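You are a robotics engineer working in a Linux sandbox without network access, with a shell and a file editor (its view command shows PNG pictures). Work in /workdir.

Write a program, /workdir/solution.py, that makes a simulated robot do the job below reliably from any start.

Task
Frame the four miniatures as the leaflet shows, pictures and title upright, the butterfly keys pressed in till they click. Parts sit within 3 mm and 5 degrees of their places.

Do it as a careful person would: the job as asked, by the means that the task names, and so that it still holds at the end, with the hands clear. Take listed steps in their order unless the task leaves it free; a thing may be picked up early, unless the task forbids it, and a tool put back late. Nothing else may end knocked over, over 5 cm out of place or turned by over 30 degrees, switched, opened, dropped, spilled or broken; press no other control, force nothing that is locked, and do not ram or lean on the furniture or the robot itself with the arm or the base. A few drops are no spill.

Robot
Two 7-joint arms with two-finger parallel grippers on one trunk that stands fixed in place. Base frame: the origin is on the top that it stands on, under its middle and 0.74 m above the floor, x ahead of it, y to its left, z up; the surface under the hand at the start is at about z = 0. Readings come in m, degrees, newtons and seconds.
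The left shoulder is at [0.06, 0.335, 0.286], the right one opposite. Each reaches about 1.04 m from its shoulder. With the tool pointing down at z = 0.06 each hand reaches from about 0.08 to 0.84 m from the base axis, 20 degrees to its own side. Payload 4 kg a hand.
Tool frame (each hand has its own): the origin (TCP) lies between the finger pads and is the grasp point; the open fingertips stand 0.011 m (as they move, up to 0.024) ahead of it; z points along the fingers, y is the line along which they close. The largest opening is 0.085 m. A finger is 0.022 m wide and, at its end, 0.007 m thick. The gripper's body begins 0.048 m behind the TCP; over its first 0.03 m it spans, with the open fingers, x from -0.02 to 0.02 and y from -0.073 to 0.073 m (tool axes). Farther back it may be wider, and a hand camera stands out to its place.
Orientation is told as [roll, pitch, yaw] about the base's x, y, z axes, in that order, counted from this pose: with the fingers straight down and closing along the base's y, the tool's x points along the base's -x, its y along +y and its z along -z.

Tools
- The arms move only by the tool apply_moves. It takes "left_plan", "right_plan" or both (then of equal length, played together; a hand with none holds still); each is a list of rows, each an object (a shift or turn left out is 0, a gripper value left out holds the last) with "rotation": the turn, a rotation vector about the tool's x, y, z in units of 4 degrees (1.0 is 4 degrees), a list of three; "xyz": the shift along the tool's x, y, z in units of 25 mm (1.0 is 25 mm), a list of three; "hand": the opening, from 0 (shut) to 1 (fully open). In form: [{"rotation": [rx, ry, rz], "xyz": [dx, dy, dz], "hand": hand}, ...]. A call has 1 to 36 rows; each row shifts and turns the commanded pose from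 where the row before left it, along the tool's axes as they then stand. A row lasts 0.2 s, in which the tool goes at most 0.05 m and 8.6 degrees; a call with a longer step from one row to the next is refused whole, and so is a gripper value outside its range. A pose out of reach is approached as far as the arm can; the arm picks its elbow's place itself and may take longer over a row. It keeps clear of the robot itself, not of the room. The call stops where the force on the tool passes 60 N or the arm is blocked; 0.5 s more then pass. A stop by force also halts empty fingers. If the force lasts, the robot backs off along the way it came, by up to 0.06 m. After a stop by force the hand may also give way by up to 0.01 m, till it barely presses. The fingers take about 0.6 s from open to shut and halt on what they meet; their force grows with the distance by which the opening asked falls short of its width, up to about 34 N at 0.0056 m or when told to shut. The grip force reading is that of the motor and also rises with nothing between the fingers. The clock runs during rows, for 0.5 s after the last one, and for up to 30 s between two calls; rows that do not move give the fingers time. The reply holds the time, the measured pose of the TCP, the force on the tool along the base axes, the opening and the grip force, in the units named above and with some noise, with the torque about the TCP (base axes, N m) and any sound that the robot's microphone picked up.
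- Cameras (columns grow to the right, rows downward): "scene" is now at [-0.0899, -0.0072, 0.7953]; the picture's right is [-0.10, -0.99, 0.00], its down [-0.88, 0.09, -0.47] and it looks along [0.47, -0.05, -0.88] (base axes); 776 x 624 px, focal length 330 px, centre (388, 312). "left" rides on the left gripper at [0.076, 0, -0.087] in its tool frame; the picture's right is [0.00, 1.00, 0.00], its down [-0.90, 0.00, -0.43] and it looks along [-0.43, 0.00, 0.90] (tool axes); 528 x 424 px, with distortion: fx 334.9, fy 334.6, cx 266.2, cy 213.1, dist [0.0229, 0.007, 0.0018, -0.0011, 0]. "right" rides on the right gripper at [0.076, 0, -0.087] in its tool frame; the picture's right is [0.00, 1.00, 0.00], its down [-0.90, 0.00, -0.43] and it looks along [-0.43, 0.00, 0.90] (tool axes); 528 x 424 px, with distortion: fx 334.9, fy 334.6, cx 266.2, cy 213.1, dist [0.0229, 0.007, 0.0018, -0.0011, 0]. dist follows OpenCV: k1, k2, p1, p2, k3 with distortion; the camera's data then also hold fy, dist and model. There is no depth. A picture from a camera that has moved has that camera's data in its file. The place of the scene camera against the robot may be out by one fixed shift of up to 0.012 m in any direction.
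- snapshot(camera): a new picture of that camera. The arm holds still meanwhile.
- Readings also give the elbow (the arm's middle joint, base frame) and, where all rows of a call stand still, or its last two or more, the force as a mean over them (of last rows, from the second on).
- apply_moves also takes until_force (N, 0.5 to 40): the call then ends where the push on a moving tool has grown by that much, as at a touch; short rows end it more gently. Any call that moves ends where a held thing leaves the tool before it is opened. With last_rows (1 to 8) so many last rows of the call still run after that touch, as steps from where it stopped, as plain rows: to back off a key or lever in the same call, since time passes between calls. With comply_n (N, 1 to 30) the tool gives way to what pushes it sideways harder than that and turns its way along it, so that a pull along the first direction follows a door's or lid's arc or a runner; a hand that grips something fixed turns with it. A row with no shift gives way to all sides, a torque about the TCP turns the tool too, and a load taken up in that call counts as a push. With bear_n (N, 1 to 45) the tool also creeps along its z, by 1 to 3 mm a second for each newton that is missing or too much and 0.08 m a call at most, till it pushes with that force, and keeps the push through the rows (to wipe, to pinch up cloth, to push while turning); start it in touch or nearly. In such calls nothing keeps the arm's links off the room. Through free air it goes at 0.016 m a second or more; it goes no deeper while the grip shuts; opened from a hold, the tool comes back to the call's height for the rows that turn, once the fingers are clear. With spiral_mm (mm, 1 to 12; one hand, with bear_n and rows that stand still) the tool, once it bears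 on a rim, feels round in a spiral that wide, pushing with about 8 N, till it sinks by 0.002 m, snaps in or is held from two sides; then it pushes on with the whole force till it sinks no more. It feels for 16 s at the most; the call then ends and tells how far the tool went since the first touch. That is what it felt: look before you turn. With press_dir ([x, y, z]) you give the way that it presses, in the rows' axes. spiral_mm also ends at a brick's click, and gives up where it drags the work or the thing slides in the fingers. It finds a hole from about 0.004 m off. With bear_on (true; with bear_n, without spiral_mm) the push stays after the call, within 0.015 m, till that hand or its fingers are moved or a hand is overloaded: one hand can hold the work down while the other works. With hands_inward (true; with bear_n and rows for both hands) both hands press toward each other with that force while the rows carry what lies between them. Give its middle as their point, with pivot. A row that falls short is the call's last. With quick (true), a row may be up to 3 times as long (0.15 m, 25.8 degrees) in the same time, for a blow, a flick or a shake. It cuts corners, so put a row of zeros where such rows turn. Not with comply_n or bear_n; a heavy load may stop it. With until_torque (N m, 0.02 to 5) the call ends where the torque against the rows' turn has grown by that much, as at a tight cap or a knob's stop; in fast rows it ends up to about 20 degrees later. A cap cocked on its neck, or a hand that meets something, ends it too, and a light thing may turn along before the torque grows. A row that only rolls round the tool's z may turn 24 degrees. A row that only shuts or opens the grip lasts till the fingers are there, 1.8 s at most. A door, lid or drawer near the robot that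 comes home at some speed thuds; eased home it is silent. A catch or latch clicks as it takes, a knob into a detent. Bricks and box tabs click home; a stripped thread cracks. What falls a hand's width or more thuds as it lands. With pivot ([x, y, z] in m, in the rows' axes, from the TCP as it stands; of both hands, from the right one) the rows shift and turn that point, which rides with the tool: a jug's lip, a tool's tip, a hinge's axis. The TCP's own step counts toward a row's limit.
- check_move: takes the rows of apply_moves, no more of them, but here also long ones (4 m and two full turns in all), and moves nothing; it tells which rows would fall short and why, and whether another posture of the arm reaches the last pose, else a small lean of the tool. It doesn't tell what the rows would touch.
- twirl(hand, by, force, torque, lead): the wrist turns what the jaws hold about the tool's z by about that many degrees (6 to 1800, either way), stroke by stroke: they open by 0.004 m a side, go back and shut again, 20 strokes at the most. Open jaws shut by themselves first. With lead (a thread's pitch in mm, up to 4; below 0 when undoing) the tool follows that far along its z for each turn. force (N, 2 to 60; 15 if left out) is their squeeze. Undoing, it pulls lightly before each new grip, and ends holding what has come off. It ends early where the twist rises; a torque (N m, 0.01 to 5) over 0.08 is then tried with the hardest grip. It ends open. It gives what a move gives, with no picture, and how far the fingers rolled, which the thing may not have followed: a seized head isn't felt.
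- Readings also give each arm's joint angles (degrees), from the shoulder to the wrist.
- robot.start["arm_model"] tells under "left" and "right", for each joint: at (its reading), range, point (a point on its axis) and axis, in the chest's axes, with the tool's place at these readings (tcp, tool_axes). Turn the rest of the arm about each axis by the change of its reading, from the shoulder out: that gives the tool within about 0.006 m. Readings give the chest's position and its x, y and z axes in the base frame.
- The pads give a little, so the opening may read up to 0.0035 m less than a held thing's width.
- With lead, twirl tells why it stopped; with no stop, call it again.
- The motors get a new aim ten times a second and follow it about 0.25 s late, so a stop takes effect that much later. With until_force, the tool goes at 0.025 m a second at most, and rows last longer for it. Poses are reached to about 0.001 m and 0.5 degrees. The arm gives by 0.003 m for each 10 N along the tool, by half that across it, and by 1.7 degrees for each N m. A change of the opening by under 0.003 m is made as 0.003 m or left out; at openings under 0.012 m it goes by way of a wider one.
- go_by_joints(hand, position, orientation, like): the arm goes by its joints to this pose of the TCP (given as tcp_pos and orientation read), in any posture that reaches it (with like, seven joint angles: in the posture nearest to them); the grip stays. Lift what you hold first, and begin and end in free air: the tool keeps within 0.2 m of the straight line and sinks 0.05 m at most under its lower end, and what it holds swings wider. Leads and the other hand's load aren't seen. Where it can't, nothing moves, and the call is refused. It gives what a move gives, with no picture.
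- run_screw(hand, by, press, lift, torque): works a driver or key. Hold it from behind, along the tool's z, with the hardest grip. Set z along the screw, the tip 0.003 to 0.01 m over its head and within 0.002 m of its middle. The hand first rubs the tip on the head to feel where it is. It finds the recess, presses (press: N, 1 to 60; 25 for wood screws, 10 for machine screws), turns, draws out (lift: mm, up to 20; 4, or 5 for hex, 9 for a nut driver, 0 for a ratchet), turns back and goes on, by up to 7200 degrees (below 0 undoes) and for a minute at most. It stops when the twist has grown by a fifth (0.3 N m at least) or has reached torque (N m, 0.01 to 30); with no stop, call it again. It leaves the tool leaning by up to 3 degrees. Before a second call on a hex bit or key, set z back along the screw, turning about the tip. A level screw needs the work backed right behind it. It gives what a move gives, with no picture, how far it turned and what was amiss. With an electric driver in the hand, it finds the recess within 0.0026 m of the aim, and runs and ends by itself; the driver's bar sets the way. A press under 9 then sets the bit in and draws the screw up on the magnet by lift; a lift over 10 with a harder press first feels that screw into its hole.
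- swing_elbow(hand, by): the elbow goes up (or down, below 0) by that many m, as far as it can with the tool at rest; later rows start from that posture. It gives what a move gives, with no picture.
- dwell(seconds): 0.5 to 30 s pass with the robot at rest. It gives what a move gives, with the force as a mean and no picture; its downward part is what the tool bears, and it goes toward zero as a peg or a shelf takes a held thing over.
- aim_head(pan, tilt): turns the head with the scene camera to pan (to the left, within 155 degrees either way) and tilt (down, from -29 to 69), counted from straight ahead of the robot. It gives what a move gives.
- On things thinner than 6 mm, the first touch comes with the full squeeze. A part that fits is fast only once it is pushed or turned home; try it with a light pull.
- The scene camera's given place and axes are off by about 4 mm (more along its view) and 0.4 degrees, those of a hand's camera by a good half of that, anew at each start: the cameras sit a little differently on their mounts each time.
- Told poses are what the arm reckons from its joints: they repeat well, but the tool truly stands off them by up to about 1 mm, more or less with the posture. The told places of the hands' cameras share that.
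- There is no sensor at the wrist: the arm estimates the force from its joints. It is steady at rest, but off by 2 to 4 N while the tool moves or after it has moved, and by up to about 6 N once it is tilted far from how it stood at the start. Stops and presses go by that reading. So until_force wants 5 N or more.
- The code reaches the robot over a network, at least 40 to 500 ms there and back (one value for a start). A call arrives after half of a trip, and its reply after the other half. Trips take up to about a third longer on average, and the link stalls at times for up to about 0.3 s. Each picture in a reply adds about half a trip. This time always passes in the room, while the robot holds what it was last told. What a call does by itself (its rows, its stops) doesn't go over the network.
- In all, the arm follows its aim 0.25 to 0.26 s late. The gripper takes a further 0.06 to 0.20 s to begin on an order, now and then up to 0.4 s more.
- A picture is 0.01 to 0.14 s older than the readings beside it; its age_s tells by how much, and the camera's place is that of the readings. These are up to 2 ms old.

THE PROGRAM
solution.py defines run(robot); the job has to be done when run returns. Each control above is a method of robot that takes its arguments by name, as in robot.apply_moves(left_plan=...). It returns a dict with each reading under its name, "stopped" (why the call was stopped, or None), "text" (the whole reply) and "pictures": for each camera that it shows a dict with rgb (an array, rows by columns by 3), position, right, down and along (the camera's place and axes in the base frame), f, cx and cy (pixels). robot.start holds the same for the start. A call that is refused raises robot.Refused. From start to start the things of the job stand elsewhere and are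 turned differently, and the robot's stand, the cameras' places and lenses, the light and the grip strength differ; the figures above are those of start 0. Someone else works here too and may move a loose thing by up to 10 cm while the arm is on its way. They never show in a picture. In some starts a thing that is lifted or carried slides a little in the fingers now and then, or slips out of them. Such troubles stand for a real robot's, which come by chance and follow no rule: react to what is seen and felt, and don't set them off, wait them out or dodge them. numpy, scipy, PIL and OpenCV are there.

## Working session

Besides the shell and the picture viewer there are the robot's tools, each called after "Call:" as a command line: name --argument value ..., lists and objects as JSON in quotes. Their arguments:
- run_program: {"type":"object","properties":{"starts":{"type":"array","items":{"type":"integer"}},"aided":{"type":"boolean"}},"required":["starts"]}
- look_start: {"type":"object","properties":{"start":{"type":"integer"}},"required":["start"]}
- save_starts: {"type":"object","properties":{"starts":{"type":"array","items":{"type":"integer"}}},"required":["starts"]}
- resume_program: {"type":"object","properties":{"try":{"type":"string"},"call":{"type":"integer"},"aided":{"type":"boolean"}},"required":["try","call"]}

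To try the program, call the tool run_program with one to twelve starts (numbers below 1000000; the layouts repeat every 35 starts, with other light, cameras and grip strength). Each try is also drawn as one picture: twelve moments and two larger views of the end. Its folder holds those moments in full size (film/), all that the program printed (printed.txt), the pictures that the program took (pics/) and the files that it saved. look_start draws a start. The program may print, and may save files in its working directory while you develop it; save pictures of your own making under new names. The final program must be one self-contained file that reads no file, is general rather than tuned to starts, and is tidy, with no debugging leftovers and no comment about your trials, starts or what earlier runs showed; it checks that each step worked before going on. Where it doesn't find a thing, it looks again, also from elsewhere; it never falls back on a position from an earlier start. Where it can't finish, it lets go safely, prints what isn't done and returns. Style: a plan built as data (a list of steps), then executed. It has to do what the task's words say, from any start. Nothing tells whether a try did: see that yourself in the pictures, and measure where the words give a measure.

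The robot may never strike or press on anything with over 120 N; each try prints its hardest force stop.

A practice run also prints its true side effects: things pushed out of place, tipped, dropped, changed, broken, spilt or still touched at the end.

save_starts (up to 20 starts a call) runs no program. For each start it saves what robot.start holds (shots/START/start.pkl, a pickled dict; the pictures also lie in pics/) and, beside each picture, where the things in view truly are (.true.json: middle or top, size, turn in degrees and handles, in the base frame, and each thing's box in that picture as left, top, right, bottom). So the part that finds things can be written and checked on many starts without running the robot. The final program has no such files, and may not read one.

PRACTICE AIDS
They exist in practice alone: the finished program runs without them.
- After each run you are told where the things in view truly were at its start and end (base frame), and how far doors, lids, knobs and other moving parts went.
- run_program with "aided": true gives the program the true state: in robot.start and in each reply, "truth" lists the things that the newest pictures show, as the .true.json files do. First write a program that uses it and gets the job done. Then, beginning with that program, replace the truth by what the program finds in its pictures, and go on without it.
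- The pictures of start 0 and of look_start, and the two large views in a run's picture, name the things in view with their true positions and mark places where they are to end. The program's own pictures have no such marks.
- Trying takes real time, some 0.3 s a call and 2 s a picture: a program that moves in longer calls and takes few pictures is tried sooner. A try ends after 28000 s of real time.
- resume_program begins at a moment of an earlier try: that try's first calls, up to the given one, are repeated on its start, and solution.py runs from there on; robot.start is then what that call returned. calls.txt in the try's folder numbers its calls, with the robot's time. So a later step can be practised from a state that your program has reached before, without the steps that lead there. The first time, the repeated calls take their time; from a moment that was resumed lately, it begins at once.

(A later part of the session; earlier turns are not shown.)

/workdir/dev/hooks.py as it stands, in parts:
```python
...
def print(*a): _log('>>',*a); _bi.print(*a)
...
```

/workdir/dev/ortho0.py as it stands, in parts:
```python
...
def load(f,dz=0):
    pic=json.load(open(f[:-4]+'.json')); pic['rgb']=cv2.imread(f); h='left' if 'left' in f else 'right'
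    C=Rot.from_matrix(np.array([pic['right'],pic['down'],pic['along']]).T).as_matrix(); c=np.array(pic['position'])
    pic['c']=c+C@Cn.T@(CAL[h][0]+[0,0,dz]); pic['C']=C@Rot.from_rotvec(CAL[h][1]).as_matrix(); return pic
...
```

```bash
cd /workdir && sed -n 290,570p parts/h_job.py; cat dev/hooks.py dev/build.py dev/smoke.py
```

```text
                return part, grasp
            expected, clear = part.pose[:2, 3], self.inspect(part)
            near = [p for p in self.candidates(place) if math.dist(p.pose[:2, 3], expected) < 130]
            part = min(near, key=lambda p: math.dist(p.pose[:2, 3], expected), default=None)
            if not clear:
                self.clue = expected
        raise Trouble(f'no {place.kind.name} could be made out from near')

    def check_before_grip(self, part):
        """Measures the part once more from just above it."""
        view, sigma = self.arms.look(), (3, 3, 0.3, 1, 1, 3) if part.askew else LYING
        fits = [(way, refine([view], way.shape, part.pose, sigma)) for way in self.ways_to_lie(part.kind)]
        found = distinct((way, sighting) for way, sighting in fits
                         if sighting.support > (0.45 if way.shape is PLATE else 0.55) and right_face(view, way, sighting)
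                         and np.less(apart(sighting.pose, part.pose), (4, 8)).all())
        if not found:
            part.lost = part.askew
            raise Trouble(f'the {part.kind.name} is no longer where it was')
        kind, part.pose = found[0][0], found[0][1].pose
        if kind is not part.kind and not part.sure:
            part.kind, part.sure = kind, True
            raise Trouble(f'the {kind.name} lies on another face than it seemed')

    def pick(self, part, grasp):
        """Grips the part and lifts it."""
        arms, kind = self.arms, part.kind

        def over(height):
            return part.pose @ pose(z=height) @ grasp.tool

        self.failed.append(over(0))
        if apart(arms.tool, over(0))[1] > 25:
            arms.travel(over(100), arms.room.posture(arms.hand, [over(100), over(0)], arms.balls)[1])
        arms.move(over(kind.shape.height + 14), opening=grasp.opening)
        self.check_before_grip(part)
        arms.feel(over(kind.shape.height + 4), over(0))
        part.lost = True
        if math.dist(arms.tool[:3, 3], over(0)[:3, 3]) > 2:
            raise Trouble(f'the fingers met something beside the {kind.name}')
        arms.set_fingers(0)
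        if not -3.5 < arms.opening - grasp.width < 2:
            arms.set_fingers(grasp.opening)
            raise Trouble(f'the fingers did not close on the {kind.name}')
        self.failed.pop()
        self.loose.remove(part)
        error = inv(over(0)) @ arms.tool
        arms.load = (kind, grasp.tool @ pose(error[0, 3], 0, error[2, 3], pitch=turn_between(pose(), error)[1]))
        arms.width, arms.heard, self.clue = arms.opening, '', None
        arms.rise()

    def let_go(self, away):
        """Opens the fingers a little and draws them back in this direction."""
        arms = self.arms
        arms.load = None
        arms.set_fingers(arms.width + 5)
        arms.move(*(pose(*np.multiply(away, distance)) @ arms.aim for distance in (12, 35)), stride=12)

    def lay_down(self, spots):
        """Lays the held part on the bench, in the first of these poses that the hand can reach."""
        arms, (kind, held) = self.arms, self.arms.load
        for T in spots:
            above = raised(T @ held, SAFE_HEIGHT + 6)
            joints = arms.room.posture(arms.hand, [above, T @ held], arms.balls)[1]
            if joints is not None:
                arms.travel(above, joints)
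                arms.move(raised(T @ held, 30))
                arms.feel(raised(T @ held, -8), force=6)
                doubtful = abs(arms.tool[2, 3] - (T @ held)[2, 3]) > 5
                self.loose.append(Part(kind, pose(*T[:2, 3], yaw=yaw_of(T)), lost=doubtful))
                self.roll_axis = T[:3, 0]
                return self.let_go(-arms.tool[:3, 2])
        raise Trouble(f'there is no room to lay the {kind.name} down')

    # ---- putting it in

    def landmarks(self, place, mouldings=False):
        """The bare pegs, and if wanted the other mouldings, as shapes with their poses on the board."""
        sides = [p for p in self.filled + [place] * mouldings if p.kind is MOULDINGS]
        return ([(PEG, T) for T in PEGS if all(math.dist(T[:2, 3], side.seat[:2, 3]) > 55 for side in sides)]
                + [(MOULDING_TOP, side.seat) for side in sides if mouldings and side is not place])

    def target(self, place):
        """What is measured to find a place, as a shape in the frame of its seat."""
        if place.kind is KEYS:
            return RECESS
        pins = [(MOULDING_TOP, BOTTOM.seat)] + [(pin, BOTTOM.seat @ T) for pin, T in PINS]
        return Group((shape, inv(place.seat) @ T) for shape, T in (pins if place.kind is TITLE else self.landmarks(place)))

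    def measure(self, place):
        """Measures the held part and its seat in one picture; returns the seat."""
        arms, (kind, held) = self.arms, self.arms.load
        view = arms.look()
        part = held_pose(view, kind, arms.tool @ inv(held), arms.tool)
        if part.support < 0.45 or apart(part.pose, arms.tool @ inv(held))[1] > 12:
            raise Trouble(f'the {kind.name} is not square in the fingers')
        arms.load = (kind, inv(part.pose) @ arms.tool)
        view.hide(carry(part.pose, kind.shape.corners))
        sigma = (3, 3, 0.05, 0.02, 0.02, 0.1) if kind is KEYS else (3, 3, 0.3, 0.1, 0.1, 1)
        seat = refine([view], self.target(place), self.board[arms.hand] @ place.seat, sigma, (2, 4))
        if seat.support < 0.4:
            raise Trouble(f'the place of the {place.name} cannot be made out')
        return seat.pose

    def insert(self, seat):
        """Lowers the held part into its seat, feeling round if it catches; tells whether it went in."""
        arms, (kind, held) = self.arms, self.arms.load

        def standing():
            return carry(inv(seat) @ arms.tool @ inv(held), (0, 0, 0))[2] - kind.stop

        aside = pose(y=-2.5) if kind is MOULDINGS else pose()
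        arms.move(raised(seat @ aside @ held, min(kind.hover[2], kind.entry + 20)))
        arms.feel(raised(seat @ aside @ held, kind.entry + 4), raised(seat @ held, kind.entry + 3),
                  raised(seat @ held, kind.stop or -6))
        if 1.7 < standing() < kind.entry + 5:
            arms.bear(15, spiral_mm=4)
        if kind is TITLE and standing() < 3.5:
            arms.feel(raised(arms.aim, -10), force=15)
        return standing() < (2.4 if kind.shape is MINIATURE else 3.5)

    def sits(self, views, place):
        """Whether the pictures show the place's part within 3 mm and 5 degrees of its seat, the right way up."""
        kind, board = place.kind, self.board[self.arms.hand]
        marks = refine(views, Group(self.landmarks(place, mouldings=True)), board, (3, 3, 0.3, 0.1, 0.1, 0.7), (2, 4))
        seat = (marks.pose if marks.support > 0.45 else board) @ place.seat
        found = refine(views, kind.shape, raised(seat, 0.5), (3, 3, 0.5, 0.2, 0.2, 3))
        error = inv(seat) @ upright(views[0], kind, found.pose)
        shift, turn = math.hypot(*error[:2, 3]), apart(error, pose())[1]
        if kind.shape is MINIATURE and (shift > 2.2 or turn > 1.3 or colour_share(views[0], MINIATURE, 'black', found.pose) > 0.06):
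            return False    # it is not down in its pocket, which leaves it less play than this
        return found.seen > 0.7 and genuine(views[0], kind, found, 0.55) and max(shift, error[2, 3]) < 3 and turn < 5

    def take(self, place):
        """Gets a part for the place into a hand so that it can be fitted; returns the grasp, or None if it sits."""
        for _ in range(8):
            plan = self.approach(place)
            if plan is None:
                return None
            part, grasp = plan
            self.pick(part, grasp)
            if grasp.stopover is None:
                return grasp
            self.lay_down([grasp.stopover])
        raise Trouble(f'the {place.kind.name} cannot be gripped so that it reaches its place')

    def fit(self, place):
        """Takes a part to its place in the frame and sees that it sits there."""
        arms, kind, grasp = self.arms, place.kind, self.take(place)
        if grasp is None:
            return
        turn = pose(yaw=grasp.turn)
        seat = self.board[arms.hand] @ place.seat @ turn
        hover = hover_pose(kind, seat, grasp.tool)
        joints = arms.room.posture(arms.hand, [hover, seat @ grasp.tool], hand_balls(grasp.opening))[1]
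        for _ in range(2):
            arms.travel(hover, joints)
            seat = self.measure(place) @ turn
            if self.insert(seat):
                break
        else:
            raise Trouble(f'the {kind.name} does not go in')
        self.loose.append(Part(kind, seat, lost=True))
        self.let_go((0, 0, 1))
        arms.move(seat @ grasp.tool @ pose(*kind.look), opening=FULL_OPENING)
        if not self.sits([arms.look()], place):
            raise Trouble(f'the {kind.name} does not sit in its place')
        self.loose.pop()
        self.filled.append(place)

    def press(self, place):
        """Presses a key in with the shut fingers, harder and harder, till it clicks."""
        arms = self.arms
        if place not in self.filled:
            self.fit(place)
        if 'snap' not in arms.heard:
            tops = {hand: self.board[hand] @ raised(place.seat, KEY.height + fingertip(0)) for hand in HANDS}
            pushes = [(hand, tops[hand] @ pose(yaw=spin) @ DOWN) for hand in HANDS for spin in (90, 270, 0, 180)]
            hand, (above, T), joints = arms.easiest([(hand, [raised(T, 22), T], 0) for hand, T in pushes], hand_balls(0))
            arms.use(hand)
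            arms.set_fingers(0)
            arms.travel(above, joints)
            for force in (22, 38):
                if 'snap' not in arms.heard:
                    arms.feel(raised(T, -32), force=force)
            if 'snap' not in arms.heard:
                arms.bear(45)
            arms.move(above)
        if 'snap' not in arms.heard:
            self.upset.add(KEYS.name)
            self.filled.remove(place)
            self.loose.append(Part(TUMBLED_KEYS[0], raised(self.board[arms.hand] @ place.seat, 1)))
            raise Trouble('the key does not click; it has to come out again')

    def review(self):
        """Looks over the frame, from nearer where a part does not show well; what has come loose is fitted anew."""
        arms, amiss = self.arms, []
        for place in PLACES:
            if place not in self.filled:
                self.fit(place)
        views = arms.survey_from(arms.room.board[:3, 3] + (0, 0, 15), 190)
        for place in PLACES:
            if not any(self.sits([view], place) for view in views):
                views = arms.survey_from((arms.room.board @ place.seat)[:3, 3], 110 + place.kind.shape.radius / 2) + views[:2]
                if not any(self.sits([view], place) for view in views[:2]):
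                    amiss.append(place)
        for place in amiss:
            if place in PICTURES + [NAMEPLATE]:
                self.filled.remove(place)
                self.loose.append(Part(place.kind, arms.room.board @ place.seat, lost=True))
        if amiss:
            raise Trouble('not seen in place: ' + ', '.join(place.name for place in amiss))

    # ---- carrying out the plan

    def free_hand(self):
        """Gets the working hand empty and into free air after something went wrong."""
        arms = self.arms
        self.loose, arms.fallen = self.loose + arms.fallen, []
        if arms.load:
            self.lay_down(self.free_spots(arms.load[0], arms.tool[:2, 3]))
        if arms.hand:
            arms.rise()

    def attempt(self, step):
        """Carries out a step, trying again after trouble; tells whether it got done."""
        for _ in range(step.tries):
            try:
                self.free_hand()
                step.action(self, *step.arguments)
                return True
            except (Trouble, self.robot.Refused) as trouble:
                print(f'{step.title}: {trouble}')
        return False

    def stand_clear(self):
        self.free_hand()
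        self.arms.park()


@dataclass(frozen=True)
class Step:
    title: str
    action: object
    arguments: tuple = ()
    tries: int = 3


BOTTOM = Place('pinned moulding', MOULDINGS, pose(0, -96), pinned=True)
PICTURES = [Place(MINIATURES[colour].name, MINIATURES[colour], pose(x, y))
            for colour, x, y in (('green', -36, 36), ('yellow', 36, 36), ('red', -36, -36), ('blue', 36, -36))]
SIDES = [Place(f'{name} moulding', MOULDINGS, pose(yaw=turn) @ BOTTOM.seat)
         for name, turn in (('right', 90), ('top', 180), ('left', 270))]
CORNERS = [Place(f'{name} key', KEYS, pose(yaw=turn) @ pose(96.2, 96.2, 12.5, yaw=-45))
           for name, turn in (('top right', 0), ('top left', 90), ('bottom left', 180), ('bottom right', 270))]
NAMEPLATE = Place('title plate', TITLE, raised(BOTTOM.seat, MOULDING.height))
PLACES = PICTURES + [BOTTOM] + SIDES + CORNERS + [NAMEPLATE]


def fitting(place):
    return Step(f'fit the {place.name}', Job.fit, (place,), tries=8)


PLAN = [
    Step('find the frame', Job.find_frame),
    *(Step(f'set up the {hand} camera', Job.calibrate, (hand,)) for hand in HANDS),
    Step('find the parts', Job.survey),
    *(fitting(place) for place in PICTURES + [BOTTOM] + SIDES),
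    *(step for place in CORNERS for step in (fitting(place), Step(f'press the {place.name}', Job.press, (place,), tries=6))),
    fitting(NAMEPLATE),
    Step('look over the frame', Job.review, tries=6),
]


def run(robot):
    job, left = Job(robot), list(PLAN)
    try:
        while left and job.attempt(left[0]):
            left.pop(0)
    finally:
        job.attempt(Step('stand clear', Job.stand_clear))
        print('Not done: ' + '; '.join(step.title for step in left) if left else 'The miniatures are framed.')
# ======== development hooks (not part of the final program)
import pickle as _pickle, time as _time, traceback as _tb, builtins as _bi, sys as _sys
_LOG=[]; _TXT=[]
def _vec(T): return np.round(np.r_[T[:3,3],Rotation.from_matrix(T[:3,:3]).as_euler('xyz',degrees=True)],2).tolist()
def _log(*a): _TXT.append(' '.join(str(x) for x in a))
def print(*a): _log('>>',*a); _bi.print(*a)
class _Rec:
    def __init__(s,robot): s._r=robot; s.start=robot.start; s.Refused=robot.Refused; s.n=0; s.keep('start',{},robot.start)
    def keep(s,name,kw,r):
        r=dict(r); r['pictures']={k:{a:b for a,b in p.items() if a!='rgb'} for k,p in (r.get('pictures') or {}).items()}; _LOG.append((s.n,name,kw,r))
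    def __getattr__(s,name):
        def call(**kw):
            s.n+=1; t=_time.time()
            if s.n>600: raise RuntimeError('too many calls')
            try: r=getattr(s._r,name)(**kw)
            except s._r.Refused as e:
                _LOG.append((s.n,name,kw,str(e))); _log(s.n,name,'REFUSED',e); raise
            s.keep(name,kw,r)
            h=kw.get('hand') or ('left' if 'left_plan' in kw else 'right')
            if 'time_s' in r and name!='snapshot':
                extra={k:v for k,v in r.items() if not k.startswith(('left','right','chest','head','time','text','pictures','truth','stopped'))}
                opt={k:v for k,v in kw.items() if k in('until_force','bear_n','spiral_mm')}
                _log(s.n,name[:5],h[0],opt or '','t',r['time_s'],np.round(np.array(r[h+'_tcp_pos'])*1000,1).tolist(),r[h+'_orientation'],'F',r[h+'_wrist_force'],'w',round(r[h+'_grip_width']*1000,1),r[h+'_finger_force'],np.round(r[h+'_joint angles']).astype(int).tolist(),(r['stopped'] or '').replace('the force on the tool changed by as much as was asked; the commanded pose now lies on the row\'s line, as far along as the tool got','touch'),extra or '')
            else: _log(s.n,name,kw.get('camera',''))
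            return r
        return call
_refine=refine
_vinit=View.__init__
def _vi(s,*a,**k): _vinit(s,*a,**k); s.n=_LOG[-1][0]
View.__init__=_vi
_NAMES={id(v):k for k,v in list(globals().items()) if isinstance(v,(Prism,Round))}
_NAMES.update({id(IN_HAND[MOULDING]):'MOULDING',id(IN_HAND[KEY]):'KEY'})
def _spec(s):
    return _NAMES.get(id(s)) or ([(_spec(m),T) for m,T in s.members] if isinstance(s,Group) else ('round',s.rings))
_SEEN=[]
def _who():
    f=_sys._getframe(2)
    return f.f_code.co_qualname.split('.<locals>')[0].split('.')[-1]
def refine(views,shape,guess,*a,**k):
    view=views[-1]; s=_refine(views,shape,guess,*a,**k); _SEEN.append(dict(n=view.n,cam=view.pose,free=np.packbits(view.free),shape=_spec(shape),guess=guess,args=a,kw=k,pose=s.pose,support=s.support,seen=s.seen,who=_who(),ns=[v.n for v in views],cams=[v.pose for v in views]))
    if _SEEN[-1]['who']!='held_pose': _log('     fit',_SEEN[-1]['who'],_NAMES.get(id(shape),'group'),_vec(s.pose),'d',_vec(inv(guess)@s.pose),'sup %.2f seen %.2f'%(s.support,s.seen))
    return s
_held=held_pose
def held_pose(view,kind,expected,tool):
    s=_held(view,kind,expected,tool); _log('     fit held',kind.name,_vec(s.pose),'d',_vec(inv(expected)@s.pose),'sup %.2f seen %.2f'%(s.support,s.seen)); return s
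_run=run
def run(robot):
    t=_time.time(); rec=_Rec(robot)
    try: _run(rec)
    except Exception: _log(_tb.format_exc()); print('CRASH',repr(_sys.exc_info()[1]),[(f.lineno,f.name) for f in _tb.extract_tb(_sys.exc_info()[2])][-4:])
    finally:
        last=[r for _,_,_,r in _LOG if isinstance(r,dict) and 'time_s' in r][-1]
        _bi.print('calls',rec.n,'sim',last['time_s'],'real',round(_time.time()-t))
        open('log.txt','w').write('\n'.join(_TXT)+'\n'); _pickle.dump(_LOG,open('log.pkl','wb')); _pickle.dump(_SEEN,open('fits.pkl','wb'))
import glob,sys
src=''.join(open(f).read() for f in sorted(glob.glob('/workdir/parts/*.py'))).rstrip()+'\n'
open('/workdir/dev/src.py','w').write(src)
if len(sys.argv)>1:
    if sys.argv[1]=='dev': src+='\n\n'+''.join(open('/workdir/dev/'+f).read() for f in ['hooks.py']+sys.argv[2:])
    open('/workdir/solution.py','w').write(src)
print(src.count('\n'),'lines')
import sys; sys.path.insert(0,'/workdir'); sys.path.insert(0,'/workdir/dev')
import pickle,numpy as np, solution as Z, util
rows=pickle.load(open('/tmp/held.pkl','rb'))
if hasattr(Z,'_LOG'): Z._LOG.append((1,'x',{},{}))
for name,kind in(('MOULDING',Z.MOULDINGS),('PLATE',Z.TITLE),('KEY',Z.KEYS),('MINIATURE',Z.MINIATURES['red'])):
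    r=[r for r in rows if r['name']==name][0]
    v=Z.View(util.loadpic(r['file']),r['cam']); Z.held_pose(v,kind,r['expected'],r['tool'])
    Z.spot([v,v],Z.WAYS_TO_LIE.get(kind.name,[kind]),r['expected'][:2,3],30,[],[(Z.BOARD,Z.pose(345,-70))])
if hasattr(Z,'_LOG'): pickle.dumps(Z._SEEN); print(len(Z._SEEN),{f['who'] for f in Z._SEEN}); print(Z._TXT[0])
# undefined names
import ast,builtins,symtable
src=open('/workdir/solution.py').read()
def walk(t):
    for s in t.get_symbols():
        if s.is_global() and s.is_referenced() and not hasattr(Z,s.get_name()) and not hasattr(builtins,s.get_name()): print('UNDEFINED',s.get_name(),t.get_name())
    for c in t.get_children(): walk(c)
walk(symtable.symtable(src,'s','exec'))
# the planner for tumbled parts
job=Z.Job.__new__(Z.Job); B=Z.pose(345,-70,15,yaw=-90)
job.arms=type('A',(),dict(room=Z.Room(B,Z.pose(600,-70,yaw=-90)),joints={h:Z.parked(h)[1] for h in Z.HANDS},hand=None))()
job.filled=Z.PLACES[:8]; job.failed=[]; job.struck_off=[]
import time
for place in (Z.CORNERS[0],Z.NAMEPLATE):
    for k in Z.WAYS_TO_LIE[place.kind.name][1:]:
        for T in (Z.pose(190,-126,yaw=75),Z.pose(420,200,yaw=10)):
            p=Z.Part(k,T); job.loose=[p]; t=time.time(); g=job.plan_grasp(p,place)
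            print(k.name,k.shape.height,g.hand,'cost %.0f'%g.cost,util.vec(g.stopover).round(),'%.1fs'%(time.time()-t))
job.filled=Z.PLACES[:4]
others=[Z.Part(Z.MOULDINGS,Z.pose(x,y,yaw=a)) for x,y,a in((391,207,25),(346,-422,22),(335,305,0))]+[Z.Part(Z.TITLE,Z.pose(397,-289,yaw=-115))]+[Z.Part(Z.KEYS,Z.pose(x,y)) for x,y in((322,99),(244,95),(117,179),(403,111))]
for k in Z.TUMBLED_MOULDINGS:
    for T in (Z.pose(616,-432,yaw=-132),Z.pose(616,-432,yaw=48),Z.pose(345,-70,27,yaw=30)):
        p=Z.Part(k,T); job.loose=others+[p]; t=time.time()
        try:
            g=job.plan_grasp(p,Z.BOTTOM)
            print(k.name,k.shape.height,g.hand,'cost %.0f'%g.cost,util.vec(g.stopover).round(),'%.1fs'%(time.time()-t),'bench %.1f'%Z.hand_overlap(g.stopover@g.tool,g.width,g.width+5,[]),(Z.moved_balls(g.stopover@g.tool,Z.hand_balls(g.width+5))@(0,0,1,-1)).round()[:8])
        except Z.Trouble as e: print(e,'%.1fs'%(time.time()-t))
```

```bash
cd /workdir && ls shots | tr '\n' ' '; python3 - <<'E'
import pickle,glob,numpy as np
for f in sorted(glob.glob('shots/*/start.pkl'),key=lambda f:int(f.split('/')[1])):
    s=pickle.load(open(f,'rb'))
    print(f.split('/')[1],s['head pan, tilt'],np.round(np.array(s['pictures']['scene']['position'])*1000), s['chest position'])
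E
awk 'length>120{print FILENAME":"FNR": "length}' parts/*.py
```

```text
0 1 10 11 12 13 14 15 16 17 18 19 2 3 4 5 6 7 8 9 0 [-5.9, 62.1] [-90.  -7. 795.] [-0.0002, -0.0, 0.2859]
1 [-4.4, 64.0] [-92.  -5. 793.] [-0.0, -0.0001, 0.2858]
2 [-8.2, 60.5] [-88. -10. 797.] [0.0001, -0.0001, 0.2858]
3 [18.8, 63.7] [-96.  22. 793.] [0.0, 0.0001, 0.2859]
4 [-11.7, 67.2] [-98. -13. 789.] [-0.0001, -0.0001, 0.2858]
5 [-8.5, 68.0] [-99.  -9. 788.] [0.0001, 0.0, 0.2856]
6 [-10.8, 68.0] [-99. -12. 788.] [0.0, -0.0001, 0.2859]
7 [-2.8, 60.7] [-88.  -4. 797.] [0.0002, 0.0, 0.2859]
8 [-4.8, 63.9] [-92.  -6. 793.] [0.0, -0.0001, 0.2858]
9 [-14.7, 62.7] [-93. -18. 794.] [-0.0001, -0.0001, 0.2857]
10 [-9.6, 60.5] [-88. -12. 797.] [-0.0001, 0.0002, 0.2857]
11 [-35.8, 65.5] [-107.  -38.  791.] [-0.0002, -0.0001, 0.2858]
12 [12.1, 62.8] [-92.  15. 794.] [-0.0001, -0.0001, 0.2859]
13 [-31.9, 63.4] [-102.  -36.  794.] [-0.0001, -0.0002, 0.2858]
14 [-6.8, 53.5] [-79. -10. 807.] [-0.0, 0.0, 0.2858]
15 [17.0, 61.8] [-92.  21. 796.] [-0.0001, 0.0002, 0.2857]
16 [28.6, 58.8] [-94.  36. 799.] [0.0001, -0.0, 0.2857]
17 [-1.8, 61.2] [-88.  -2. 796.] [0.0001, 0.0, 0.2857]
18 [-2.6, 68.8] [-99.  -3. 788.] [-0.0001, -0.0001, 0.2856]
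19 [-3.4, 68.8] [-99.  -4. 788.] [-0.0, 0.0002, 0.2857]
parts/b_shapes.py:77: 133
parts/c_vision.py:71: 121
parts/c_vision.py:101: 126
parts/c_vision.py:166: 131
parts/c_vision.py:187: 122
parts/c_vision.py:196: 122
parts/d_arms.py:33: 127
parts/d_arms.py:87: 123
parts/d_arms.py:137: 123
parts/d_arms.py:183: 126
parts/e_kinds.py:22: 125
parts/e_kinds.py:34: 127
parts/e_kinds.py:146: 123
parts/f_motion.py:16: 122
parts/g_telling.py:6: 131
parts/g_telling.py:21: 133
parts/g_telling.py:38: 131
parts/g_telling.py:97: 121
parts/g_telling.py:120: 129
parts/g_telling.py:127: 122
parts/g_telling.py:128: 129
parts/g_telling.py:135: 135
parts/g_telling.py:147: 126
parts/g_telling.py:149: 121
parts/g_telling.py:153: 128
parts/h_job.py:33: 124
parts/h_job.py:128: 125
parts/h_job.py:138: 123
parts/h_job.py:218: 125
parts/h_job.py:238: 122
parts/h_job.py:303: 121
parts/h_job.py:376: 123
parts/h_job.py:418: 132
parts/h_job.py:467: 121
parts/h_job.py:492: 126
parts/h_job.py:557: 125
```

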